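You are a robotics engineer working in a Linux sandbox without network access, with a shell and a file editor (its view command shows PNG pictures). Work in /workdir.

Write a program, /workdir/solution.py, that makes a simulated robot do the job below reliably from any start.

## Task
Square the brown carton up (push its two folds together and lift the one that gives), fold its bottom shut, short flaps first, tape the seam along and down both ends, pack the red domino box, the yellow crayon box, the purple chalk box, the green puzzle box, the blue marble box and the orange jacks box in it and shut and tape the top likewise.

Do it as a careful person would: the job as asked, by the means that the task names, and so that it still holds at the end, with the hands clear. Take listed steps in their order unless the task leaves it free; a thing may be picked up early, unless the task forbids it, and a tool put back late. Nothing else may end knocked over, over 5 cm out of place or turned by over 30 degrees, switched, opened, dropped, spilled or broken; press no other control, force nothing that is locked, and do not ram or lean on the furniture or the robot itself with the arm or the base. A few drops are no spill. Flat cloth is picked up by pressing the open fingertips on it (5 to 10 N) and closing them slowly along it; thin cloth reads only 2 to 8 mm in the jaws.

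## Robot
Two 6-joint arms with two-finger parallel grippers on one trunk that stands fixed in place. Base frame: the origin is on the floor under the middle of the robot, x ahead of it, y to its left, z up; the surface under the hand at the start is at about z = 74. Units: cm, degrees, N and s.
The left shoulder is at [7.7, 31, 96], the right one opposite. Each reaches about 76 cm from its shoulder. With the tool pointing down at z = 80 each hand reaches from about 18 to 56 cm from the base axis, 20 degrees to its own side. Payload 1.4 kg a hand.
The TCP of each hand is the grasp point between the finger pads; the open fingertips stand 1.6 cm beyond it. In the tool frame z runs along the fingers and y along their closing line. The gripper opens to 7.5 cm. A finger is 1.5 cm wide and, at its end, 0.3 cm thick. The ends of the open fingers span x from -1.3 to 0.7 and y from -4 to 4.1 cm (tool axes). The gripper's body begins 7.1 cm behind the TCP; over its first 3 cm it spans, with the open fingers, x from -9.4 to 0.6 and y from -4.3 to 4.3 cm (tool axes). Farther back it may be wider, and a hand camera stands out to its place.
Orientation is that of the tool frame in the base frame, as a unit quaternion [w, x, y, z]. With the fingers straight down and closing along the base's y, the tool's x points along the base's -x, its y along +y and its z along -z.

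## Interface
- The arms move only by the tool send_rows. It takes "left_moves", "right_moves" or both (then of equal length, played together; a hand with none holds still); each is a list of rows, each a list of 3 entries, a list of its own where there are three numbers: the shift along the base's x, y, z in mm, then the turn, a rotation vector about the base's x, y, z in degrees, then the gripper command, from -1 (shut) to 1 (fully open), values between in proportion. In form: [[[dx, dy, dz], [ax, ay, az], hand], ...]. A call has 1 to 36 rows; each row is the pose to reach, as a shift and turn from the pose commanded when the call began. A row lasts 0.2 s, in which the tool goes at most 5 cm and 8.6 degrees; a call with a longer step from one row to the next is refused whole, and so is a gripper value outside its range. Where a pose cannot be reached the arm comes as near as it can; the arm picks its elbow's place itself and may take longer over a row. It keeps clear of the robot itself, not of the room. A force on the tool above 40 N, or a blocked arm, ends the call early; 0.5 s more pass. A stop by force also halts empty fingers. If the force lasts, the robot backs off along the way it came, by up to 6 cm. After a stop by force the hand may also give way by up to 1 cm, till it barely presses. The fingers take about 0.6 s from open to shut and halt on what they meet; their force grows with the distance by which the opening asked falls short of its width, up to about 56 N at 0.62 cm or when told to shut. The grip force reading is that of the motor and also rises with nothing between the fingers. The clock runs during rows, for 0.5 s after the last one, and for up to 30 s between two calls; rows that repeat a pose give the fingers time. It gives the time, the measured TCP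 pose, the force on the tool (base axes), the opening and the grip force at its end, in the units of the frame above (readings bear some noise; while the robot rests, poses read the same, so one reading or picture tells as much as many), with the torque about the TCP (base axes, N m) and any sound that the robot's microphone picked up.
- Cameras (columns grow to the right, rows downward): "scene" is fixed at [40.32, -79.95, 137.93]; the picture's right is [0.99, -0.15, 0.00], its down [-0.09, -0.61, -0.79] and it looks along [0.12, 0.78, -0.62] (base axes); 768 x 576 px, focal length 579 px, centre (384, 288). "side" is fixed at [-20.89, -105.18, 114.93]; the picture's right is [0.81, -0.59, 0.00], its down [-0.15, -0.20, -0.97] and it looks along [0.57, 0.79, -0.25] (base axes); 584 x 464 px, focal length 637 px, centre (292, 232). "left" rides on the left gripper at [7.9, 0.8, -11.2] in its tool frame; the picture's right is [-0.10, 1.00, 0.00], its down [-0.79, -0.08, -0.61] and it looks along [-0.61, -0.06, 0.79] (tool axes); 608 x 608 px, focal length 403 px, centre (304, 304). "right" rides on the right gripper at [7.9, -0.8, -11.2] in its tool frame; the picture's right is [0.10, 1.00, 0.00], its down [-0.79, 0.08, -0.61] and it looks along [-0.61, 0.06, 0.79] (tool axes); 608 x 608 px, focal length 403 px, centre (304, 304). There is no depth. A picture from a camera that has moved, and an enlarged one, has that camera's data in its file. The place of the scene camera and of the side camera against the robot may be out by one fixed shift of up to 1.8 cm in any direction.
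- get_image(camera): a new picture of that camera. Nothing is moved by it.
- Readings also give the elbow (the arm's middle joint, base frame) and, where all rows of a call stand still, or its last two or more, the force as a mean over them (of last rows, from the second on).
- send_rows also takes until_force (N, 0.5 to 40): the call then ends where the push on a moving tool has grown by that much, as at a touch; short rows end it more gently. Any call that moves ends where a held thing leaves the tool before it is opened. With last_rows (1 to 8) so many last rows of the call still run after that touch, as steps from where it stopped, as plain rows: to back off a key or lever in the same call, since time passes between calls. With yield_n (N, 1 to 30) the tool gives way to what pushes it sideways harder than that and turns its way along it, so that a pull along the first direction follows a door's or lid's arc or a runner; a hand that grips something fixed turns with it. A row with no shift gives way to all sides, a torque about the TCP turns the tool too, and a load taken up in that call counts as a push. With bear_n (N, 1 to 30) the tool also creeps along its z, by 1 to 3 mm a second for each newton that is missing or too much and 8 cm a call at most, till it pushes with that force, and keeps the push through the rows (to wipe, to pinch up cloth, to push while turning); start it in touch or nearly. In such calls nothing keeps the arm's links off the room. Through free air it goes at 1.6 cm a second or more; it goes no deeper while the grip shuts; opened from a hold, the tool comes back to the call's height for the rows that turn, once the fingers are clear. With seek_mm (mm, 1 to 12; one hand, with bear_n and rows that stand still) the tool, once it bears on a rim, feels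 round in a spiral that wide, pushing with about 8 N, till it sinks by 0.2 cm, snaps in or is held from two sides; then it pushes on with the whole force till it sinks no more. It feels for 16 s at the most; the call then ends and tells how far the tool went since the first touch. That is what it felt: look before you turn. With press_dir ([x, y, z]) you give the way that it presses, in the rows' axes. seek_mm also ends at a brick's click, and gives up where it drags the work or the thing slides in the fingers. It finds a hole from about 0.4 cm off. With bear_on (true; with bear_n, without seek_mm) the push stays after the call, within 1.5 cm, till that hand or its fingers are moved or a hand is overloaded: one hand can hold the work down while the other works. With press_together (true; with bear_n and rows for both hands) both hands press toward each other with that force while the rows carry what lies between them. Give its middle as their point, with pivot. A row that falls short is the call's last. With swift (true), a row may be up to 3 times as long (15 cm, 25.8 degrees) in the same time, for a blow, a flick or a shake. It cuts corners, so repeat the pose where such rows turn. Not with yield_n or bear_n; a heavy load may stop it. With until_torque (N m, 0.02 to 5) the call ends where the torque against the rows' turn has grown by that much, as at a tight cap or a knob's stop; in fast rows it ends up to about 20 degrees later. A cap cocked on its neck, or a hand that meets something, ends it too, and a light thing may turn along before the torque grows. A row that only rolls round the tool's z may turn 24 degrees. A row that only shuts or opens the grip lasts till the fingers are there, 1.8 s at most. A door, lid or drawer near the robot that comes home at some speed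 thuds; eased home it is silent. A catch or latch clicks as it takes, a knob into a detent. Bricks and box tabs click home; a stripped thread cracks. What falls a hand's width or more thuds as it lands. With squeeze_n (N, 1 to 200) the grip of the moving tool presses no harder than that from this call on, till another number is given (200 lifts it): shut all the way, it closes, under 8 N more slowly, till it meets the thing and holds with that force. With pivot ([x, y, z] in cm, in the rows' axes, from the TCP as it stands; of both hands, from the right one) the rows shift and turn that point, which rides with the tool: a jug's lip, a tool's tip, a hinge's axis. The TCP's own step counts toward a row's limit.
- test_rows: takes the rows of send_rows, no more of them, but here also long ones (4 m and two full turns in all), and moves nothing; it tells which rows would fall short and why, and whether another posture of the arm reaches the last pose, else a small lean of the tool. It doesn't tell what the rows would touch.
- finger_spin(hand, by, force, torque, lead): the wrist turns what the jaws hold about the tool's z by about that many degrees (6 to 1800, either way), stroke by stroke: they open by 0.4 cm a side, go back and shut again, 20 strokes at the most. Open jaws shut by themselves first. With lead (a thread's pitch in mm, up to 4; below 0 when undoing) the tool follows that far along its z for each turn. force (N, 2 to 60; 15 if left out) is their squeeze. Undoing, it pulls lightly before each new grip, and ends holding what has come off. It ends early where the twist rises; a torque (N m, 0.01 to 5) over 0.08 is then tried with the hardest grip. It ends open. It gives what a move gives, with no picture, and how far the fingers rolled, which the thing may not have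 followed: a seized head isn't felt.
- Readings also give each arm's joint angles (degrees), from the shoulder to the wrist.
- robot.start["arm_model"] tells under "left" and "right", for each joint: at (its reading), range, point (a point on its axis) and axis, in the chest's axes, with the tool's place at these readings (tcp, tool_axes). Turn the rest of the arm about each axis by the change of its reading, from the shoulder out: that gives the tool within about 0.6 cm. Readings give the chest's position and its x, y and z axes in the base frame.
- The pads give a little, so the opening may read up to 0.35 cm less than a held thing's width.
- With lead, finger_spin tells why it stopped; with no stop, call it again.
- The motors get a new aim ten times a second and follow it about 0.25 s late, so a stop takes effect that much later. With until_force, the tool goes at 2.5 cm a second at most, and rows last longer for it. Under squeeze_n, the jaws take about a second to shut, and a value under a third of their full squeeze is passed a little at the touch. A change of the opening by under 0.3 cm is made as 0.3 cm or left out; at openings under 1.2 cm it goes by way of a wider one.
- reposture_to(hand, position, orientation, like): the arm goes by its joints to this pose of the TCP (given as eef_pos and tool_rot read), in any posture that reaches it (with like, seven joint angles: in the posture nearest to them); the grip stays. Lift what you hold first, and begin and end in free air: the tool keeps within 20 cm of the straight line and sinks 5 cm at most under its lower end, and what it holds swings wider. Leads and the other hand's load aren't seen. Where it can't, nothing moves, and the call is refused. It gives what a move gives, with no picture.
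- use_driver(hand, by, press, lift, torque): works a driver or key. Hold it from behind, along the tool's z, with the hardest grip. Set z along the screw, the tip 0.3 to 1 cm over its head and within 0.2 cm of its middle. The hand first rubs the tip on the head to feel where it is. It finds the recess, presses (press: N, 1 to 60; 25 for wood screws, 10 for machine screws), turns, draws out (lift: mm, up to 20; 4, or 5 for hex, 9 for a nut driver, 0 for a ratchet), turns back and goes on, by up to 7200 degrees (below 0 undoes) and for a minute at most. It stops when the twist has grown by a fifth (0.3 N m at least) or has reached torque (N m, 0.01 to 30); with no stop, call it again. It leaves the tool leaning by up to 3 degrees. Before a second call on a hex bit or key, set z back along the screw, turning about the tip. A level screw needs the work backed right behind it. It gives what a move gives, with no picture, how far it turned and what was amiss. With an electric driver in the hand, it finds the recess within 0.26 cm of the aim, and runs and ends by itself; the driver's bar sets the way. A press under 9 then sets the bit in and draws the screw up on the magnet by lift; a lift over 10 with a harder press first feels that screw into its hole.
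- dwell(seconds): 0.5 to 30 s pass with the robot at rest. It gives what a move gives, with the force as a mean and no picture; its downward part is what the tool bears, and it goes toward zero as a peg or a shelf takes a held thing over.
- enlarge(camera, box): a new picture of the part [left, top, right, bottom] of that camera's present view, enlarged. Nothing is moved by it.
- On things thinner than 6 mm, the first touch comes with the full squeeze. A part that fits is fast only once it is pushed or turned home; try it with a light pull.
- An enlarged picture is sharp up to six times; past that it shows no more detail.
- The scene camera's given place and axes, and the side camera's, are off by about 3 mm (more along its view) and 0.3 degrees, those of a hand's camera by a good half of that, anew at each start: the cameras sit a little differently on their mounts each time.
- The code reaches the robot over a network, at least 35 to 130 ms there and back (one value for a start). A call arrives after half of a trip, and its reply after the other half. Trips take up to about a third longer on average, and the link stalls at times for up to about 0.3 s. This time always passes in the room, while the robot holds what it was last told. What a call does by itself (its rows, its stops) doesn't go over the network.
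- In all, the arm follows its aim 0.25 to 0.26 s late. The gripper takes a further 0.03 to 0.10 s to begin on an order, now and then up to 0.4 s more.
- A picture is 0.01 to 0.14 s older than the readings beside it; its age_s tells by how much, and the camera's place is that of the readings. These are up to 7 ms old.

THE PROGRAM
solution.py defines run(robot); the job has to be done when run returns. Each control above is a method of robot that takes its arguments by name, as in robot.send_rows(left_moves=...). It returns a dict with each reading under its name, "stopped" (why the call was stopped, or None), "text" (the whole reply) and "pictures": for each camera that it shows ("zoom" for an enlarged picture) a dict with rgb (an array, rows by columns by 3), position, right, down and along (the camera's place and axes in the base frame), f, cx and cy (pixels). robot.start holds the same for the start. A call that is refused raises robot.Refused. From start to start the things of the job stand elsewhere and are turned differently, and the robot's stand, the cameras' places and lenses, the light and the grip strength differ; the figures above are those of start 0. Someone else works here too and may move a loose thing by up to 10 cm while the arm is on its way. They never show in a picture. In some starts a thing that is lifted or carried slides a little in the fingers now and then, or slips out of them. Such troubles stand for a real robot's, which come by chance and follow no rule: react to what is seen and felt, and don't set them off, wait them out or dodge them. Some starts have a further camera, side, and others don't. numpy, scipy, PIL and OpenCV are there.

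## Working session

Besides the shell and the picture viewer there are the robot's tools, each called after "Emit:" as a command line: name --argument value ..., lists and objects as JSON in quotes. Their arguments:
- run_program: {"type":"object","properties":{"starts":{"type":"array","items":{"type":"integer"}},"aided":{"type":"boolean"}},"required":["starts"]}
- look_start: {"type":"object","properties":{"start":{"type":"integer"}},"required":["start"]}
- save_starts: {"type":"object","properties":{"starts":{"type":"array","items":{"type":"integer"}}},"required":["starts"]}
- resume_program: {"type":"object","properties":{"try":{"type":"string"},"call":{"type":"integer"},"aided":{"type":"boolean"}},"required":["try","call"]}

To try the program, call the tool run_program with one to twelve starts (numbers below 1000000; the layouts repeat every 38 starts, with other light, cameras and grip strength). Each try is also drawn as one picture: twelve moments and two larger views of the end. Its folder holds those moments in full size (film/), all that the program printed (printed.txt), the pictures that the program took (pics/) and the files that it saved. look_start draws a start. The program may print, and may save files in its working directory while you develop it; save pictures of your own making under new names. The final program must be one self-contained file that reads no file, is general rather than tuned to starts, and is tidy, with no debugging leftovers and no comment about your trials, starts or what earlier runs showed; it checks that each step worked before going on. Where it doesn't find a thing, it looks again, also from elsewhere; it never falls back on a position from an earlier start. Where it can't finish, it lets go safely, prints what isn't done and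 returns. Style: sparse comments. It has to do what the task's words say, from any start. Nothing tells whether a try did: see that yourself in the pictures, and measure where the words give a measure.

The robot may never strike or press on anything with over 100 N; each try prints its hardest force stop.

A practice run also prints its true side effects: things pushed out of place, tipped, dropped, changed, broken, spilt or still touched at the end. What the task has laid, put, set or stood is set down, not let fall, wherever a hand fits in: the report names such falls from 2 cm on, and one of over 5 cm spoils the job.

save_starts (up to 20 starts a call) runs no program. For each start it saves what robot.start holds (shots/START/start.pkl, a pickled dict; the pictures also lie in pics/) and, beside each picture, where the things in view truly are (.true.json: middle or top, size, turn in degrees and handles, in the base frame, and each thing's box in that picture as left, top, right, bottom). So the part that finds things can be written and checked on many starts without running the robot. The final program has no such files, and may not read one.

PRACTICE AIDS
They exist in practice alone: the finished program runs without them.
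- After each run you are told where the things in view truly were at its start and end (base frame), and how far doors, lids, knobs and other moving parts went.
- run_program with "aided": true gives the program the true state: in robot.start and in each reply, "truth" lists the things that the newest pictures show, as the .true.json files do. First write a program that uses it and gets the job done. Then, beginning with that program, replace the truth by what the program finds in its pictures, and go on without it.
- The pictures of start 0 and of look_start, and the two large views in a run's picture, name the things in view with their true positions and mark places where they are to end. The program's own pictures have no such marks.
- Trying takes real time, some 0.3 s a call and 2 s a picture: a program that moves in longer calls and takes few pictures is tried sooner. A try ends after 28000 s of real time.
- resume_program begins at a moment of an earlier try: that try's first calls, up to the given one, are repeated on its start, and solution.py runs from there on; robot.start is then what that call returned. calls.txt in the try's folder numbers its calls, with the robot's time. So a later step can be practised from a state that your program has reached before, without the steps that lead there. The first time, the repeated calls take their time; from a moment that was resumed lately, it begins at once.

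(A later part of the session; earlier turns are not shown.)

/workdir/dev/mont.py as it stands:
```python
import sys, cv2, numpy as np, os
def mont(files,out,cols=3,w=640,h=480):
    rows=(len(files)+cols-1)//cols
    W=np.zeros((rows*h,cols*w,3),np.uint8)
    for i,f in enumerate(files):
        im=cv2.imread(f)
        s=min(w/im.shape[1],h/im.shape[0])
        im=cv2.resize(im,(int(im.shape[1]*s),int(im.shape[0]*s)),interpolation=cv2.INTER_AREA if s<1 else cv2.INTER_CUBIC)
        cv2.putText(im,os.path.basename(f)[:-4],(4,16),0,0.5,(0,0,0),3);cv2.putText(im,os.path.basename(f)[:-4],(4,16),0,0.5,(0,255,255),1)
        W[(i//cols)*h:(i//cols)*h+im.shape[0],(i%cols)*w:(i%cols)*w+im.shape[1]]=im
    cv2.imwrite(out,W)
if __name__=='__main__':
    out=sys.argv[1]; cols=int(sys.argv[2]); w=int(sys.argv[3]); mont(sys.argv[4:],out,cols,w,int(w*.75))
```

```bash
cd /workdir && for s in 8 22 27; do echo; grep -E 'RES|!!' runs/022_start$s/log.txt | cut -c1-170; done
```

```text
RES 33 18 z 0.5 -0.0 [2.0, 2.0, 2.0, 2.0, 15.2] [-2.9 25.3  4.8] [  0.8 -21.    0.9] [-0.14 -0.51  0.4 ] [0.48 1.76 0.64]
RES 33 30 z 0.4 0.0 [2.7, 8.3] [-2.5 15.3  5.9] [ 1.7 -9.5 -3.1] [-0.3   0.14  0.24] [ 0.23  1.02 -0.06]
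  !! STOP stopped in row 4 (left hand): the force on the tool passed its limit at 40 N (the readings are from after the stop); the commanded pose is now the mea
  !! STOP stopped in row 4 (left hand): the arm was blocked (hand on something outside); the commanded pose is now the measured one
RES 33 40 z 0.4 -0.0 [2.0, 2.0, 2.0, 2.0, 2.0, 2.0] [ 2.   1.2 -0.2] [-0.6 -0.7  1.8] [0. 0. 0.] [0. 0. 0.]
  !! REACH left 6 7 [ 33.42 -21.36  79.07] [57. 83. 14. 69. 86. 74.] -2.4
  !! REACH left 3 4 [ 35.56 -24.6   76.75] [57. 86. 14. 66. 86. 74.] -24.2
  !! REACH left 0 2 [ 35.56 -24.6   76.75] [57. 86. 14. 66. 86. 74.] -24.2
  !! REACH left 0 2 [ 35.56 -24.6   76.75] [57. 86. 14. 66. 86. 74.] -24.2
  !! REACH left 0 2 [ 35.56 -24.6   76.75] [57. 86. 14. 66. 86. 74.] -24.2
  !! REACH left 0 3 [ 35.56 -24.6   76.35] [57. 86. 14. 66. 86. 74.] -24.1
  !! STOP stopped in row 3 (left hand): the arm was blocked (hand on something outside); the commanded pose is now the measured one
  !! REACH left 3 4 [ 35.86 -25.55  75.55] [57. 87. 14. 65. 86. 74.] -29.5
  !! STOP row 3 (row 3: the arm can't take that pose from this posture; short by 0.9 cm and 1.0 degrees)
  !! REACH left 0 4 [ 32.98 -19.91  75.74] [56. 86. 15. 69. 86. 75.] -2.4
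  !! STOP stopped in row 2 (left hand): the arm was blocked (hand on something outside); the commanded pose is now the measured one
  !! REACH left 0 4 [ 33.04 -19.48  75.3 ] [56. 86. 16. 70. 85. 75.] -2.4
  !! STOP stopped in row 6 (left hand): the arm was blocked (hand on something outside); the commanded pose is now the measured one
  !! REACH left 0 4 [ 33.88 -20.47  77.5 ] [55. 83. 17. 68. 82. 77.] -2.3
  !! STOP stopped in row 3 (left hand): the force on the tool passed its limit at 40 N (the readings are from after the stop); the commanded pose is now the mea
  !! REACH left 0 4 [ 33.78 -20.94  76.82] [55. 82. 22. 63. 82. 77.] -1.7
  !! REACH left 0 4 [ 33.78 -20.94  76.82] [55. 82. 22. 63. 82. 77.] -1.7
  !! REACH left 0 4 [ 33.78 -20.94  76.82] [55. 82. 22. 63. 82. 77.] -1.7
  !! STOP stopped in row 4 (left hand): the arm was blocked (hand on something outside); the commanded pose is now the measured one
  !! REACH left 0 4 [ 33.85 -21.18  76.62] [55. 81. 24. 61. 82. 77.] -1.2
  !! STOP stopped in row 7 (left hand): the arm was blocked (hand on something outside); the commanded pose is now the measured one
RES 15 30 z 0.0 0.0 [2.0, 2.0, 2.0, 2.0, 2.0, 2.0] [-4.2  6.7  0.8] [ 1.6 -2.8  1.6] [0. 0. 0.] [0. 0. 0.]
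  !! REACH left 0 4 [ 34.2  -21.74  77.21] [55. 82. 22. 61. 82. 77.] -1.6
  !! REACH left 1 4 [ 35.41 -24.12  76.25] [56. 86. 14. 65. 86. 74.] -21.2
  !! STOP stopped in row 12 (right hand): the force on the tool passed its limit at 40 N (the readings are from after the stop); the commanded pose is now the m
  !! STOP row 3 (row 3: the arm is stretched; short by 2.3 cm and 3.0 degrees)
  !! STOP stopped in row 4 (left hand): the arm was blocked; the commanded pose is now the measured one
  !! STOP row 1 (row 1: joint 3 at its end (1 is at the shoulder); short by 4.1 cm and 3.0 degrees)
  !! STOP row 1 (row 1: joint 3 at its end (1 is at the shoulder); short by 4.2 cm and 3.0 degrees)
  !! REACH left 0 4 [ 37.82 -24.92  84.45] [54. 74. 25. 50. 80. 73.] -0.9
  !! STOP row 1 (row 1: joint 3 at its end (1 is at the shoulder); short by 3.3 cm and 4.0 degrees)
  !! REACH left 0 4 [ 37.83 -24.92  84.46] [54. 74. 25. 50. 80. 73.] -0.9
  !! STOP row 1 (row 1: joint 3 at its end (1 is at the shoulder); short by 2.5 cm and 6.0 degrees)

RES 33 18 z 0.8 0.1 [2.0, 2.0, 2.0, 13.9] [-3.1 21.7  4.7] [  0.2 -17.5   0.7] [-0.23 -0.17  0.38] [-0.1   1.84  0.26]
RES 33 30 z 0.7 0.1 [2.0, 2.0, 3.1, 13.0] [-3.7 23.4  6.6] [ -1.9 -18.4   0.3] [-0.36 -0.02  0.42] [ 0.03  1.4  -0.01]
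RES 33 40 z 0.7 0.2 [2.0, 2.0, 2.0, 2.0, 2.0, 2.0] [-3.5  3.   0. ] [-1.6 -2.5  3.3] [ -3.59 -11.26   5.87] [ 1.42  9.96 -1.83]
  !! STOP row 2 (row 2: the arm would meet the robot's body; short by 1.2 cm and 1.0 degrees)
  !! STOP stopped in row 4 (left hand): the arm was blocked (hand on something outside); the commanded pose is now the measured one
  !! STOP stopped in row 8 (left hand): the arm was blocked (hand on something outside); the commanded pose is now the measured one
  !! STOP row 6 (row 6: the arm would meet the other arm; short by 3.7 cm and 7.0 degrees); row 6 (row 6: the arm would meet the other arm; short by 1.7 cm and 
RES 15 30 z 0.0 0.0 [2.0, 2.0, 2.0, 2.0, 2.0, 2.0] [-2.5  3.4 -1.5] [ 1.  -0.7  1. ] [0. 0. 0.] [0. 0. 0.]
  !! STOP stopped in row 1 (left hand): the arm was blocked (arm near the other arm); the commanded pose is now the measured one
  !! STOP row 13 (row 13: the arm would meet the robot's body; short by 0.4 cm and 1.0 degrees)
  !! STOP stopped in row 4 (left hand): the arm was blocked (hand on something outside); the commanded pose is now the measured one
RES 45 30 z 1.3 -0.3 [2.0, 2.0, 2.2, 2.0, 2.0, 2.0] [-0.5  0.8 -2.1] [ 5.1 -2.7  4. ] [ 1.62 -9.28 14.86] [-7.72 12.31 -1.99]
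  !! REACH left 4 5 [ 36.49 -21.79  78.71] [53. 85. 14. 61. 78. 62.] -2.4
  !! REACH left 5 6 [ 41.38 -28.18  76.66] [53. 87. 14. 58. 78. 62.] -49.7
  !! REACH left 0 2 [ 41.38 -28.18  76.66] [53. 87. 14. 58. 78. 62.] -49.7
  !! REACH left 0 2 [ 41.38 -28.18  76.66] [53. 87. 14. 58. 78. 62.] -49.7
  !! REACH left 0 2 [ 41.38 -28.18  76.66] [53. 87. 14. 58. 78. 62.] -49.7
  !! REACH left 0 3 [ 41.38 -28.18  76.26] [53. 88. 14. 58. 78. 62.] -49.6
  !! STOP stopped in row 2 (left hand): the arm was blocked (hand on something outside); the commanded pose is now the measured one
  !! REACH left 3 4 [ 41.5  -29.17  75.46] [53. 89. 14. 57. 78. 62.] -54.6
  !! STOP row 3 (row 3: the arm can't take that pose from this posture; short by 1.0 cm and 2.0 degrees)
  !! REACH left 0 4 [ 36.07 -20.92  75.32] [52. 87. 18. 58. 76. 63.] -2.2
  !! STOP row 1 (row 1: the arm can't take that pose from this posture; short by 2.1 cm and 2.0 degrees)
  !! STOP stopped in row 1 (left hand): the arm was blocked (hand on something outside); the commanded pose is now the measured one
  !! REACH left 0 4 [ 36.2  -21.15  75.7 ] [52. 86. 18. 57. 75. 63.] -2.2
  !! REACH left 0 4 [ 36.2  -21.15  75.7 ] [52. 86. 18. 57. 75. 63.] -2.2
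  !! REACH left 0 4 [ 36.2  -21.15  75.7 ] [52. 86. 18. 57. 75. 63.] -2.2
  !! REACH left 0 4 [ 36.2  -21.15  75.7 ] [52. 86. 18. 57. 75. 63.] -2.2
  !! STOP stopped in row 4 (right hand): the arm was blocked (hand on something outside); the commanded pose is now the measured one
  !! REACH left 0 4 [ 34.51 -28.17  73.65] [55. 89. 24. 32. 70. 68.] -1.1
  !! STOP stopped in row 7 (right hand): the arm was blocked (hand on something outside); the commanded pose is now the measured one
  !! REACH left 0 4 [ 31.65 -35.77  77.44] [60. 93. 21. 10. 65. 73.] -1.9
  !! STOP stopped in row 3 (left hand): the arm was blocked (hand on something outside); the commanded pose is now the measured one
RES 24 24 z 0.0 0.0 [2.0, 2.0, 2.0, 2.0, 2.0, 2.0] [-3.7  4.7  0.6] [ 0.6 -0.2  0.3] [0. 0. 0.] [0. 0. 0.]
  !! STOP row 3 (row 3: the arm would meet the robot's body; short by 1.3 cm and 3.0 degrees)
  !! REACH left 0 4 [ 30.63 -37.62  79.1 ] [62. 92. 24.  1. 67. 75.] -1.2
  !! STOP row 1 (row 1: the arm would meet the robot's body; short by 3.3 cm and 3.0 degrees)
  !! REACH left 6 9 [ 41.32 -27.68  76.16] [52. 88. 14. 57. 78. 62.] -47.0
  !! STOP row 1 (row 1: the arm would meet the robot's body; short by 4.4 cm and 6.0 degrees)

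RES 33 18 z -0.3 -0.0 [2.0, 2.2, 13.4] [-2.6 20.3  6.6] [ -0.5 -16.2  -1.2] [0.41 0.17 0.23] [ 0.41 -0.06  0.37]
RES 33 30 z -0.3 0.0 [12.2] [-4.2 16.2  9.3] [  0.  -11.4  -1.4] [0.4  0.67 0.13] [ 0.6 -0.3 -0. ]
RES 33 40 z -0.3 0.0 [2.0, 2.0, 2.0, 2.0, 2.0, 2.0] [-4.6 12.7 -1.4] [ 0.2 -8.7  5.7] [-0.61 -6.6   4.17] [ 1.14  5.33 -0.74]
  !! STOP stopped in row 4 (right hand): the force on the tool passed its limit at 40 N (the readings are from after the stop); the commanded pose is now the me
  !! STOP row 2 (row 2: the arm would meet the robot's body; short by 0.8 cm and 0.0 degrees)
  !! STOP row 1 (row 1: the arm would meet the robot's body; short by 2.3 cm and 2.0 degrees)
  !! STOP row 2 (row 2: the arm would meet the robot's body; short by 2.3 cm and 2.0 degrees)
  !! STOP stopped in row 4 (right hand): the arm was blocked (hand on something outside); the commanded pose is now the measured one
  !! STOP stopped in row 7 (right hand): the arm was blocked (hand on something outside); the commanded pose is now the measured one
  !! STOP stopped in row 7 (right hand): the arm was blocked (hand on something outside); the commanded pose is now the measured one
RES 15 30 z 0.0 0.0 [2.0, 2.0, 2.0, 2.0, 2.0, 2.0] [ 0.4  0.1 -0.6] [0.2 0.4 3.2] [0. 0. 0.] [0. 0. 0.]
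  !! STOP row 15 (row 15: the arm would meet the robot's body; short by 0.9 cm and 2.0 degrees)
  !! STOP stopped in row 10 (right hand): the force on the tool passed its limit at 40 N (the readings are from after the stop); the commanded pose is now the m
  !! STOP row 1 (row 1: the arm would meet the robot's body; short by 1.4 cm and 4.0 degrees)
  !! STOP row 1 (row 1: the arm would meet the robot's body; short by 1.6 cm and 4.0 degrees)
  !! STOP row 1 (row 1: the arm would meet the robot's body; short by 2.1 cm and 3.0 degrees)
  !! STOP row 1 (row 1: the arm would meet the robot's body; short by 2.9 cm and 2.0 degrees)
  !! STOP row 1 (row 1: the arm would meet the robot's body; short by 1.2 cm and 2.0 degrees)
  !! STOP stopped in row 6 (right hand): the arm was blocked (hand on something outside); the commanded pose is now the measured one
  !! STOP stopped in row 4 (right hand): the arm was blocked (hand on something outside); the commanded pose is now the measured one
  !! STOP row 3 (row 3: the arm would meet the other arm; short by 3.3 cm and 6.0 degrees); row 3 (row 3: the arm would meet the other arm; short by 3.3 cm and 
  !! STOP stopped in row 1 (left hand): the arm was blocked (arm near the other arm); the commanded pose is now the measured one
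RES 45 30 z 0.0 0.0 [2.0, 2.0, 2.0, 2.0, 2.0, 2.0] [ 0.6 -0.2  0. ] [-0.1  1.2  3.3] [0. 0. 0.] [0. 0. 0.]
  !! STOP row 2 (row 2: the arm would meet the other arm; short by 1.9 cm and 4.0 degrees); row 2 (row 2: the arm would meet the other arm; short by 2.1 cm and 
  !! STOP row 1 (row 1: the arm would meet the other arm; short by 1.1 cm and 2.0 degrees); row 1 (row 1: the arm would meet the other arm; short by 2.9 cm and 
  !! STOP row 9 (row 9: the arm would meet the robot's body; short by 1.0 cm and 1.0 degrees)
  !! STOP row 6 (row 6: the arm would meet the robot's body; short by 0.6 cm and 0.0 degrees)
  !! STOP row 1 (row 1: the arm would meet the robot's body; short by 2.9 cm and 6.0 degrees)
  !! STOP row 1 (row 1: the arm would meet the robot's body; short by 1.1 cm and 2.0 degrees)
  !! STOP row 1 (row 1: the arm would meet the robot's body; short by 2.2 cm and 4.0 degrees)
  !! STOP row 1 (row 1: the arm would meet the robot's body; short by 4.4 cm and 8.0 degrees)
  !! STOP stopped in row 3 (right hand): the force on the tool passed its limit at 52 N (the readings are from after the stop); the commanded pose is now the me
  !! STOP row 3 (row 3: the arm would meet the robot's body; short by 0.6 cm and 1.0 degrees)
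  !! STOP row 1 (row 1: the arm would meet the robot's body; short by 2.9 cm and 7.0 degrees)
  !! STOP row 1 (row 1: the arm would meet the robot's body; short by 3.3 cm and 8.0 degrees)
RES 24 24 z 0.0 0.0 [2.0, 2.0, 2.0, 2.0, 2.0, 2.0] [-0.8  1.2  0. ] [ 2.1 -5.4 11.8] [0. 0. 0.] [0. 0. 0.]
  !! STOP row 1 (row 1: the arm would meet the robot's body; short by 2.9 cm and 7.0 degrees)
  !! STOP stopped in row 9 (right hand): the force on the tool passed its limit at 41 N (the readings are from after the stop); the commanded pose is now the me
  !! STOP row 5 (row 5: the arm would meet the robot's body; short by 3.3 cm and 1.0 degrees)
```

```bash
cd /workdir; ls; ls exp src dev; cat mk.sh v.sh; cat src/a_kin.py src/b_bot.py
```

```text
__pycache__
dev
exp
mk.sh
pics
runs
shots
solution.py
src
start0
v.sh
dev:
L.py
kin0.py
layouts.py
mont.py
old_bot.py
topview.py

exp:
devlib.py
e1.py
e10.py
e11.py
e12.py
e13.py
e14.py
e2.py
e3.py
e4.py
e5.py
e6.py
e7.py
e8.py
e9.py

src:
a_kin.py
b_bot.py
#!/bin/bash
# usage: mk.sh exp/file.py  -> solution.py = src/*.py + devlib + file
cd /workdir; cat src/*.py exp/devlib.py "$@" > solution.py; python3 -m py_compile solution.py && echo built
#!/bin/bash
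# usage: v.sh cols width [glob] [rundir]
cd /workdir; d=${4:-$(ls -d runs/* | tail -1)}; python3 dev/mont.py pics/a.png $1 $2 $(ls $d/s${3:-*}.png)
import numpy as np
import cv2
from scipy import ndimage
from scipy.optimize import least_squares, minimize
from scipy.spatial.transform import Rotation

# ---------------------------------------------------------------- geometry

X, Y, Z = np.eye(3)
TABLE = 74.0
HANDS = ("left", "right")
DOWN = np.diag([-1.0, 1.0, -1.0])
Q_LOW = np.array([-148.0, -88, 2, -88, 2, -118])
Q_HIGH = np.array([173.0, 118, 175, 88, 178, 118])
UPPER, FORE, FORE_BEND, WRIST = 26.4, 25.224, 13.76, 7.4
TCP_FROM_WRIST = np.array([4.4, 0, 16.63])
STIFFNESS = np.array([80.0, 80, 80, 10, 10, 10])  # N m/rad
STICTION = np.array([0.3, 1.2, 0.7, 0.9, 1.1, 1.0])  # degrees
FINGERTIP = np.array([0, 0, 1.6])


def vec(*a):
    return np.array(a, float)


def unit(v):
    return np.asarray(v, float) / (np.linalg.norm(v) + 1e-12)


def sind(a):
    return np.sin(np.radians(a))


def cosd(a):
    return np.cos(np.radians(a))


def atand(y, x):
    return np.degrees(np.arctan2(y, x))


def wrap(a, period=360.0):
    return (a + period / 2) % period - period / 2


def rot(axis, deg):
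    return cv2.Rodrigues(unit(axis) * np.radians(deg))[0]


def from_rotvec(deg):
    return cv2.Rodrigues(np.radians(np.asarray(deg, float)))[0]


def to_rotvec(R):
    return np.degrees(Rotation.from_matrix(R).as_rotvec())


def pose(p=(0, 0, 0), R=np.eye(3)):
    T = np.eye(4)
    T[:3, :3], T[:3, 3] = R, p
    return T


def inv(T):
    return pose(-T[:3, :3].T @ T[:3, 3], T[:3, :3].T)


def apply(T, pts):
    return np.asarray(pts, float) @ T[:3, :3].T + T[:3, 3]


def shifted(T, d):
    return pose(T[:3, 3] + d, T[:3, :3])


def turned(T, R, about):
    return pose(about + R @ (T[:3, 3] - about), R @ T[:3, :3])


def blend(A, B, t):
    turn = to_rotvec(B[:3, :3] @ A[:3, :3].T)
    return pose(A[:3, 3] + t * (B[:3, 3] - A[:3, 3]), from_rotvec(turn * t) @ A[:3, :3])


def gap(A, B):
    return np.linalg.norm(A[:3, 3] - B[:3, 3]), np.linalg.norm(to_rotvec(B[:3, :3] @ A[:3, :3].T))


def aim(z, x):
    """Tool axes with the fingers along z and the camera's side as near to x as can be."""
    z = unit(z)
    y = unit(np.cross(z, x))
    return np.column_stack([np.cross(y, z), y, z])


def side_of(hand):
    return 1.0 if hand == "left" else -1.0


def arm_base(hand):
    return vec(6, 30 * side_of(hand), 96)


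def chain(hand, q):
    """Shoulder, elbow, wrist pitch joint, wrist centre and the tool's pose."""
    s = side_of(hand)
    yaw = rot(Z, -s * q[0])
    shoulder = arm_base(hand) + 2 * yaw[:, 0]
    elbow = shoulder + UPPER * yaw @ vec(sind(q[1]), 0, cosd(q[1]))
    a = q[1] + q[2] - FORE_BEND
    pitch = elbow + FORE * yaw @ vec(sind(a), 0, cosd(a))
    Rp = yaw @ rot(Y, q[1] + q[2] + q[3] - 180)
    wrist = pitch - WRIST * Rp[:, 2]
    R = Rp @ rot(X, s * (q[4] - 90)) @ rot(Z, s * q[5]) @ DOWN
    return shoulder, elbow, pitch, wrist, pose(wrist + R @ TCP_FROM_WRIST, R)


def fk(hand, q):
    return chain(hand, q)[4]


def ik(hand, T):
    """Joint angles, and their margin in degrees to the nearest limit (negative: out of reach)."""
    s = side_of(hand)
    w = T[:3, 3] - T[:3, :3] @ TCP_FROM_WRIST - arm_base(hand)
    yaw = atand(w[1], w[0])
    M = rot(Z, -yaw) @ T[:3, :3] @ DOWN
    roll = -np.degrees(np.arcsin(np.clip(M[1, 2], -1, 1)))
    pitch, spin = atand(M[0, 2], M[2, 2]), atand(M[1, 0], M[1, 1])
    r, h = np.hypot(w[0], w[1]) - 2 + WRIST * sind(pitch), w[2] + WRIST * cosd(pitch)
    d = np.hypot(r, h)
    bend = np.degrees(np.arccos(np.clip((d * d - UPPER ** 2 - FORE ** 2) / (2 * UPPER * FORE), -1, 1)))
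    q2 = atand(r, h) - atand(FORE * sind(bend), UPPER + FORE * cosd(bend))
    q3 = bend + FORE_BEND
    q = vec(-s * yaw, q2, q3, pitch + 180 - q2 - q3, 90 + s * roll, s * spin)
    stretch = 6 * (UPPER + FORE - 0.4 - d)
    return q, min((q - Q_LOW).min(), (Q_HIGH - q).min(), stretch)


def give(hand, q, force, point):
    """The degrees by which the joints give while they exert this force at a point of the tool."""
    s = side_of(hand)
    shoulder, elbow, pitch, wrist, T = chain(hand, q)
    across = rot(Z, -s * q[0])[:, 1]
    axes = [-s * Z, across, across, across, s * np.cross(across, unit(pitch - wrist)), -s * T[:3, 2]]
    places = [arm_base(hand), shoulder, elbow, pitch, wrist, wrist]
    torque = np.einsum("ij,ij->i", axes, np.cross(apply(T, point) - places, force)) / 100
    return np.degrees(torque / STIFFNESS)


# ---------------------------------------------------------------- motion


class Failure(Exception):
    pass


class Arm:
    """What one arm is meant to do, and the command that makes its soft joints do it."""

    def __init__(self, name, start, width):
        self.name, self.goal, self.sent = name, start, start
        self.grip = min(1.0, 2 * width / 7.4 - 1)
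        self.push, self.tip = np.zeros(3), FINGERTIP
        self.weight, self.centre = 0.0, np.zeros(3)
        self.way, self.turning, self.trim = np.zeros(6), ik(name, start)[0], np.zeros(6)

    def command(self, T, push):
        q = ik(self.name, T)[0]
        moved = np.abs(q - self.turning) > 0.15
        self.way = np.where(moved, np.sign(q - self.turning), self.way)
        self.turning = np.where(moved, q, self.turning)
        lead = give(self.name, q, push, self.tip) + give(self.name, q, Z * self.weight, self.centre)
        q = np.clip(q + lead + self.trim + self.way * STICTION, Q_LOW - 1, Q_HIGH + 1)
        q[2] = max(q[2], FORE_BEND + 6)
        return fk(self.name, q)


class Bot:
    """Moves the hands through poses given in the base frame."""

    def __init__(self, robot):
        self.robot = robot
        self.last = robot.start
        self.arm = {h: Arm(h, self.read(h), self.width(h)) for h in HANDS}

    def read(self, hand):
        w, x, y, z = self.last[hand + "_tool_rot"]
        return pose(self.last[hand + "_eef_pos"], Rotation.from_quat([x, y, z, w]).as_matrix())

    def goal(self, hand):
        return self.arm[hand].goal

    def joints(self, hand):
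        return ik(hand, self.read(hand))[0]

    def force(self, hand):
        return np.array(self.last[hand + "_contact_force"], float)

    def width(self, hand):
        return float(self.last[hand + "_gripper_width"])

    def send(self, rows, **options):
        """Sends poses as they are, splitting long steps. Returns the reason if they were cut short."""
        rows = {h: [self.arm[h].sent] + r for h, r in rows.items()}
        fine = {h: [] for h in rows}
        for i in range(1, len(next(iter(rows.values())))):
            steps = np.array([gap(r[i - 1], r[i]) for r in rows.values()]) / (4.9, 8.4)
            n = max(1, int(np.ceil(steps.max())))
            for h, r in rows.items():
                fine[h] += [blend(r[i - 1], r[i], (k + 1) / n) for k in range(n)]
        for first in range(0, len(next(iter(fine.values()))), 36):
            moves = {}
            for h, r in fine.items():
                arm = self.arm[h]
                moves[h + "_moves"] = [[(10 * (T[:3, 3] - arm.sent[:3, 3])).tolist(),
                                        to_rotvec(T[:3, :3] @ arm.sent[:3, :3].T).tolist(), float(arm.grip)]
                                       for T in r[first:first + 36]]
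                arm.sent = r[first:first + 36][-1]
            self.last = self.robot.send_rows(**moves, **options)
            why = self.last["stopped"] or "; ".join(str(v) for k, v in self.last.items() if "out of reach" in k)
            if why:
                for h in fine:
                    self.arm[h].sent = self.arm[h].goal = self.read(h)
                return why
        return None

    def play(self, poses, push=None, **options):
        """One row for each pose; a hand's push changes evenly to the new one on the way."""
        poses = {**{h: [self.goal(h)] for h in push or {}}, **poses}
        count, rows = max(len(p) for p in poses.values()), {}
        for h, path in poses.items():
            arm = self.arm[h]
            old, new = arm.push, np.asarray((push or {}).get(h, arm.push), float)
            rows[h] = [arm.command(path[min(i, len(path) - 1)], old + (new - old) * (i + 1) / count)
                       for i in range(count)]
            arm.goal, arm.push = path[-1], new
        return self.send(rows, **options)

    def move(self, step=2.5, turn=6.0, rows=1, **ways):
        """Straight lines through each hand's waypoints; the hands pass their waypoints together."""
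        options = {k: ways.pop(k) for k in list(ways) if k not in HANDS}
        ways = {h: [self.goal(h)] + (w if isinstance(w, list) else [w]) for h, w in ways.items()}
        poses = {h: [] for h in ways}
        for i in range(1, max(len(w) for w in ways.values())):
            ends = {h: (w[min(i - 1, len(w) - 1)], w[min(i, len(w) - 1)]) for h, w in ways.items()}
            n = max(max(gap(*e)[0] / step, gap(*e)[1] / turn) for e in ends.values())
            n = max(rows, int(np.ceil(n - 1e-6)))
            for h, e in ends.items():
                poses[h] += [blend(*e, (k + 1) / n) for k in range(n)]
        return self.play(poses, **options)

    def press(self, rows=4, **forces):
        return self.play({h: [self.goal(h)] * rows for h in forces}, forces)

    def swing(self, step=3.5, turn=7.0, **goals):
        """Moves by the joints, through each hand's waypoints."""
        poses = {}
        for hand, goal in goals.items():
            qs = [ik(hand, T)[0] for T in [self.goal(hand)] + (goal if isinstance(goal, list) else [goal])]
            poses[hand], self.arm[hand].trim = [], np.zeros(6)
            for a, b in zip(qs, qs[1:]):
                probe = [fk(hand, a + (b - a) * t) for t in np.linspace(0, 1, 9)]
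                n = 8 * max(max(gap(A, B)[0] / step, gap(A, B)[1] / turn) for A, B in zip(probe, probe[1:]))
                n = max(1, int(np.ceil(n)))
                poses[hand] += [fk(hand, a + (b - a) * (k + 1) / n) for k in range(n)]
        return self.play(poses)

    def settle(self, *hands, within=0.25, tries=3):
        """In free air: trims the commands until the tips are where they are meant to be."""
        for _ in range(tries):
            off = [h for h in hands if np.linalg.norm(self.miss(h)) > within]
            if not off:
                break
            for h in off:
                arm = self.arm[h]
                error = ik(h, arm.goal)[0] - self.joints(h)
                error[np.abs(error) < 0.2 * STICTION + 0.05] = 0
                reverse = error * arm.way < 0
                arm.trim = arm.trim + np.where(reverse, 0.3, 0.9) * error
                arm.way = np.where(error != 0, np.sign(error), arm.way)
            self.play({h: [self.goal(h)] * 2 for h in off})

    def miss(self, hand):
        tip = self.arm[hand].tip
        return apply(self.read(hand), tip) - apply(self.goal(hand), tip)

    def jaws(self, rows=4, squeeze=None, **widths):
        """Sets the openings, in cm."""
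        for h, w in widths.items():
            self.arm[h].grip = np.clip(2 * w / 7.5 - 1, -1, 1)
        options = {} if squeeze is None else {"squeeze_n": squeeze}
        return self.send({h: [self.arm[h].sent] * rows for h in widths}, **options)

    def picture(self, camera, box=None):
        if box is None:
            return self.robot.get_image(camera=camera)["pictures"][camera]
        return self.robot.enlarge(camera=camera, box=[int(round(b)) for b in box])["pictures"]["zoom"]


def project(pic, pts):
    d = np.asarray(pts, float) - pic["position"]
    depth = np.maximum(d @ pic["along"], 1e-3)
    return np.stack([pic["cx"] + pic["f"] * (d @ pic["right"]) / depth,
                     pic["cy"] + pic["f"] * (d @ pic["down"]) / depth], -1)
```

```bash
cd /workdir; cat exp/devlib.py; cat exp/e14*.py; cat dev/mont.py dev/L.py dev/layouts.py
```

```text
# ---- development helpers
import json, pickle, time, os
np.set_printoptions(precision=2, suppress=True, linewidth=200)
_LOG = open('log.txt', 'a')
def log(*a):
    print(*a, file=_LOG, flush=True)
def truth(r):
    return {t['name']: t for t in r.get('truth', [])}
def cstate(T):
    c = T.get('brown carton')
    s = f"{c['centre']} yaw {c['yaw']} tilt {c['tilt']}" if c else '-'
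    for k, t in T.items():
        if k.startswith('brown carton') and 'now' in t:
            s += ' ' + ''.join(w[0] for w in k.split()[2:]) + '=' + str(t['now'])
    return s
def stat(b, tag='', hands=HANDS):
    for h in hands:
        A, B = b.goal(h), b.read(h)
        log(f"[{b.last['clock']}] {tag} {h[0]} cmd{A[:3,3]} err{B[:3,3]-A[:3,3]} rot{to_rotvec(B[:3,:3]@A[:3,:3].T)} F{b.force(h)} M{np.array(b.last[h+'_wrist_torque'])} w{b.width(h)} q{b.joints(h).round(0)}")
    extra = {k: v for k, v in b.last.items() if k not in ('text','truth','pictures','clock','chest position','chest axes','arm_model') and not k.startswith(('left_','right_')) and 'joints allow' not in k and v}
    if extra: log('   ', extra)
def snap(b, tag, centre=None, r=22, cams=('scene',)):
    for cam in cams:
        if centre is None or cam in HANDS:
            rep = b.robot.get_image(camera=cam); p = rep['pictures'][cam]
        else:
            if cam not in _CAM: _CAM[cam] = b.picture(cam)
            c = _CAM[cam]; uv = project(c, centre); H, W = c['rgb'].shape[:2]
            s = c['f'] * r / ((np.asarray(centre) - c['position']) @ c['along'])
            box = [max(0, uv[0]-s*4/3), max(0, uv[1]-s), min(W, uv[0]+s*4/3), min(H, uv[1]+s)]
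            rep = b.robot.enlarge(camera=cam, box=[int(v) for v in box]); p = rep['pictures']['zoom']
        _N[0] += 1
        name = f's{_N[0]:03d}_{tag}_{cam}'
        cv2.imwrite(name + '.png', p['rgb'][..., ::-1])
        pickle.dump(dict(pic={k: v for k, v in p.items() if k != 'rgb'}, truth=rep.get('truth'), last={k: v for k, v in b.last.items() if k not in ('pictures','truth')}), open(name + '.pkl', 'wb'))
        if 'truth' in rep and cam == cams[-1]: log('  TRUE', tag, cstate(truth(rep)))
    return truth(rep)
_CAM = {}; _N = [0]
def tipat(p, R, ahead=1.6):
    return pose(np.asarray(p,float) - R[:,2]*ahead, R)
class Counter:
    def __init__(self, robot, n=0):
        self._r, self.n, self.start, self.Refused = robot, n, robot.start, robot.Refused
    def __getattr__(self, name):
        f = getattr(self._r, name)
        def g(**k):
            self.n += 1
            return f(**k)
        return g
def begin(robot, ck=None):
    if ck is None:
        return Bot(Counter(robot)), {}
    d = pickle.load(open('/workdir/runs/' + ck + '.ck', 'rb'))
    rob = Counter(robot, d['n']); rob.start = d['last']
    b = Bot(rob); _N[0] = d['N']
    for h in HANDS: b.arm[h].__dict__.update(d['arms'][h])
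    return b, d['state']
def checkpoint(b, name, **state):
    pickle.dump(dict(n=b.robot.n, last=b.last, N=_N[0], state=state, arms={h: a.__dict__ for h, a in b.arm.items()}), open(name + '.ck', 'wb'))
    log('CHECKPOINT', name, 'call', b.robot.n)
def peek(b, tag=''):
    T = truth(b.robot.get_image(camera='side')); log('  TRUE', tag, cstate(T)); return T
def brief(b, tag, hands=HANDS):
    log(f"[{b.last['clock']}] {tag} " + ' | '.join(f"{h[0]} {b.read(h)[:3,3].round(1)} e{(b.read(h)[:3,3]-b.goal(h)[:3,3]).round(1)} r{to_rotvec(b.read(h)[:3,:3]@b.goal(h)[:3,:3].T).round(0)} F{b.force(h).round(0)}" for h in hands), b.last['stopped'] or '')
def flaps(T):
    return {''.join(w[0] for w in k.split()[2:]): t['now'] for k, t in T.items() if k.startswith('brown carton') and 'now' in t}
_play = Bot.play
def _checked(self, poses, push=None, **o):
    for h, path in poses.items():
        ms = [ik(h, T) for T in path]; i = int(np.argmin([m[1] for m in ms]))
        if ms[i][1] < 0: log('  !! REACH', h, i, len(path), path[i][:3,3], ms[i][0].round(0), round(ms[i][1],1))
    why = _play(self, poses, push, **o)
    if why: log('  !! STOP', why[:150])
    return why
Bot.play = _checked
def gun(b, cam='right'):
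    r=b.robot.get_image(camera=cam); g=truth(r).get('red tape gun')
    log('  GUN',g and (g['centre'],g['yaw'],g['tilt'],g['handles'],g['foot_top_z']), [k for k in truth(r) if 'tape' in k and k!='red tape gun']); return g

def cshort(T):
    f=flaps(T); c=T.get('brown carton')
    w=f.get('lw',f.get('rw',180-f['bw'] if 'bw' in f else None))
    return (f"{c['centre']} yaw {c['yaw']} tilt {c['tilt']}" if c else '-')+f' wall {w} '+' '.join(f'{k}={v}' for k,v in sorted(f.items()) if k.endswith('f') and abs(v)>1)
cstate=cshort
def flat_frame(T):
    ref={'left wall':(-3.5,0),'back wall':(15,0),'right wall':(18.5,0),'front bottom flap':(0,-8.4),'front top flap':(0,8.4),'back bottom flap':(15,-8.4),'back top flap':(15,8.4),'left bottom flap':(-3.5,-8),'left top flap':(-3.5,8),'right bottom flap':(18.5,-8),'right top flap':(18.5,8)}
    A=np.array([v for k,v in ref.items() if 'brown carton '+k in T]); B=np.array([T['brown carton '+k]['centre'][:2] for k in ref if 'brown carton '+k in T])
    a,b=A-A.mean(0),B-B.mean(0); yaw=atand((a[:,0]*b[:,1]-a[:,1]*b[:,0]).sum(),(a*b).sum()); R=rot(Z,yaw)
    return pose((*(B.mean(0)-R[:2,:2]@A.mean(0)),74),R)
def alltruth(b):
    T={}
    for cam in ('side','scene'): T.update(truth(b.robot.get_image(camera=cam)))
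    return T
def run(robot):
    b,_=begin(robot); T=truth(robot.start); b.jaws(left=0,right=0); first=True
    for ll,rl in ((33,18),(33,30),(33,40),(15,30),(45,30),(24,24)):
        C=flat_frame(T); u,v=C[:3,0],C[:3,1]
        P=lambda a,bb,z: apply(C,(a,bb,z))
        lean=lambda d: aim(-Z*cosd(d)+u*sind(d), -v)
        L=lambda a,z: tipat(P(a,0,z),lean(ll)); R=lambda a,z: tipat(P(a,0,z),lean(rl))
        b.swing(left=L(-12,4),right=R(28.3,4))
        b.move(left=L(-12,1.2),right=R(28.3,1.2),step=1.5); b.settle(*HANDS)
        b.move(left=L(-12,0),right=R(28.3,0),push={'left':-3*Z,'right':-3*Z},rows=3)
        z0=b.miss('right')[2]; zl=b.miss('left')[2]
        b.move(right=R(28.3,z0+.3),push={'right':0*Z},rows=2); b.settle('right',within=.15)
        b.move(left=L(-11,zl),right=R(26,z0+.3),push={'left':-3*Z+4*u,'right':-4*u},rows=4)
        b.press(left=-3*Z+9*u,right=-9*u)
        b.move(right=R(26,z0+2.8),step=.7); out=[]
        for f in (9,13,17,21,25,29):
            b.press(left=-3*Z+f*u,right=-f*u); T=peek(b); w=flaps(T); w=w.get('lw',w.get('rw')); out.append(w)
            if w>4: break
        log('RES',ll,rl,f'z {zl:.1f} {z0:.1f}',out,b.force('left'),b.force('right'),b.miss('left'),b.miss('right'))
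        b.move(right=R(26,z0+.6),push={'left':-3*Z+6*u,'right':-6*u},rows=5); b.press(left=0*Z,right=0*Z)
        b.move(left=[L(-12.5,.7),L(-13,4)],right=[R(29,.8),R(29,4)]); T=alltruth(b)
        b.move(right=[R(10,4),R(10,0),R(10,4)]); T=alltruth(b)
import sys, cv2, numpy as np, os
def mont(files,out,cols=3,w=640,h=480):
    rows=(len(files)+cols-1)//cols
    W=np.zeros((rows*h,cols*w,3),np.uint8)
    for i,f in enumerate(files):
        im=cv2.imread(f)
        s=min(w/im.shape[1],h/im.shape[0])
        im=cv2.resize(im,(int(im.shape[1]*s),int(im.shape[0]*s)),interpolation=cv2.INTER_AREA if s<1 else cv2.INTER_CUBIC)
        cv2.putText(im,os.path.basename(f)[:-4],(4,16),0,0.5,(0,0,0),3);cv2.putText(im,os.path.basename(f)[:-4],(4,16),0,0.5,(0,255,255),1)
        W[(i//cols)*h:(i//cols)*h+im.shape[0],(i%cols)*w:(i%cols)*w+im.shape[1]]=im
    cv2.imwrite(out,W)
if __name__=='__main__':
    out=sys.argv[1]; cols=int(sys.argv[2]); w=int(sys.argv[3]); mont(sys.argv[4:],out,cols,w,int(w*.75))
import glob as _g
exec(''.join(open(f).read() for f in sorted(_g.glob('/workdir/src/*.py'))))
np.set_printoptions(precision=2, suppress=True, linewidth=200)
import pickle, json, glob, os, sys
def load(f):
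    d=pickle.load(open(f[:-4]+'.pkl','rb')); p=d['pic']; p['rgb']=cv2.imread(f)[...,::-1].copy(); d['T']={t['name']:t for t in d['truth'] or []}
    return p,d
def loadj(f):
    p={k:(np.array(v) if isinstance(v,list) else v) for k,v in json.load(open(f[:-4]+'.json')).items()}; p['rgb']=cv2.imread(f)[...,::-1].copy(); return p
def warp(p,T,xr,yr,s=30,grid=True):
    xs=np.arange(xr[0],xr[1],1/s); ys=np.arange(yr[1],yr[0],-1/s)
    U,V=np.meshgrid(xs,ys)
    uv=project(p,apply(T,np.stack([U,V,0*U],-1)))
    im=cv2.remap(p['rgb'],uv[...,0].astype(np.float32)-.5,uv[...,1].astype(np.float32)-.5,cv2.INTER_CUBIC)
    if grid:
        for x in range(int(np.ceil(xr[0])),int(xr[1])+1):
            for y in range(int(np.ceil(yr[0])),int(yr[1])+1):
                c=(int((x-xr[0])*s),int((yr[1]-y)*s))
                cv2.circle(im,c,2 if x%5==0 and y%5==0 else 1,(255,255,255) if x%5==0 and y%5==0 else (0,255,0),-1)
                if x%5==0 and y%5==0: cv2.putText(im,f'{x},{y}',(c[0]+3,c[1]-3),0,0.35,(255,255,255),1)
    return im
def save(name,im): cv2.imwrite('/workdir/pics/'+name+'.png',np.ascontiguousarray(im[...,::-1]))
def jac(h,q):
    T=fk(h,q); J=np.zeros((6,6))
    for i in range(6):
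        d=np.zeros(6); d[i]=.01; U=fk(h,q+d)
        J[:3,i]=(U[:3,3]-T[:3,3])/100/np.radians(.01); J[3:,i]=to_rotvec(U[:3,:3]@T[:3,:3].T)/.01
    return J
exec(open('/workdir/dev/L.py').read())
def truths(s):
    T={}
    for f in glob.glob(f'/workdir/shots/{s}/pics/*.true.json'):
        d=json.load(open(f)); d=d if isinstance(d,list) else d.get('things',d)
        for t in d: T.setdefault(t['name'],t)
    return T
def carton_frame(T):
    ref={'left wall':(-3.5,0),'back wall':(15,0),'right wall':(18.5,0),'front bottom flap':(0,-8.4),'front top flap':(0,8.4),'back bottom flap':(15,-8.4),'back top flap':(15,8.4),'left bottom flap':(-3.5,-8),'left top flap':(-3.5,8),'right bottom flap':(18.5,-8),'right top flap':(18.5,8)}
    A=np.array([v for k,v in ref.items() if 'brown carton '+k in T]); B=np.array([T['brown carton '+k]['centre'][:2] for k in ref if 'brown carton '+k in T])
    a,b=A-A.mean(0),B-B.mean(0); yaw=atand((a[:,0]*b[:,1]-a[:,1]*b[:,0]).sum(),(a*b).sum()); R=rot(Z,yaw)
    return pose((*(B.mean(0)-R[:2,:2]@A.mean(0)),74),R)
if __name__=='__main__':
    S=2.0; W=np.zeros((190*5,300*8,3),np.uint8)
    xs=np.arange(100,5,-1/S); ys=np.arange(55,-95,-1/S); Xg,Yg=np.meshgrid(xs,ys,indexing='ij'); Pw=np.stack([Xg,Yg,74+0*Xg],-1)
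    for s in range(38):
        d=pickle.load(open(f'/workdir/shots/{s}/start.pkl','rb')); im=np.zeros((190,300,3),np.uint8)+40
        for cam,p in d['pictures'].items():
            uv=project(p,Pw); w=cv2.remap(p['rgb'],uv[...,0].astype('f4'),uv[...,1].astype('f4'),cv2.INTER_LINEAR).astype(int)
            im[(w[...,2]>w[...,0]*1.15+4)&(w[...,2]>70)]=(120,160,200)
        px=lambda P: np.round(np.c_[(55-P[:,1])*S,(100-P[:,0])*S]).astype('i4')
        T=truths(s); C=carton_frame(T)
        cv2.fillPoly(im,[px(apply(C,[(-11,-12,0),(26,-12,0),(26,12,0),(-11,12,0)]))],(170,120,60))
        for k,t in T.items():
            if 'size' in t and 'carton' not in k:
                L,Wd=t['size'][:2]; P=apply(pose(t['centre'],rot(Z,t['yaw'])),np.array([(-1,-1,0),(1,-1,0),(1,1,0),(-1,1,0)])*(L/2,Wd/2,0))
                cv2.polylines(im,[px(P)],True,(255,255,255) if 'box' not in k else (255,0,0),1+('box' in k))
        for x in (30,50,70): cv2.line(im,(0,int((100-x)*S)),(300,int((100-x)*S)),(255,255,0),1)
        for y in (-30,0,30): cv2.line(im,(int((55-y)*S),0),(int((55-y)*S),190),(255,255,0),1)
        cv2.putText(im,str(s),(3,185),0,.7,(0,255,0),2); im[:,-2:]=0
        W[s//8*190:s//8*190+190,s%8*300:s%8*300+300]=im
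    save('a',W)
```

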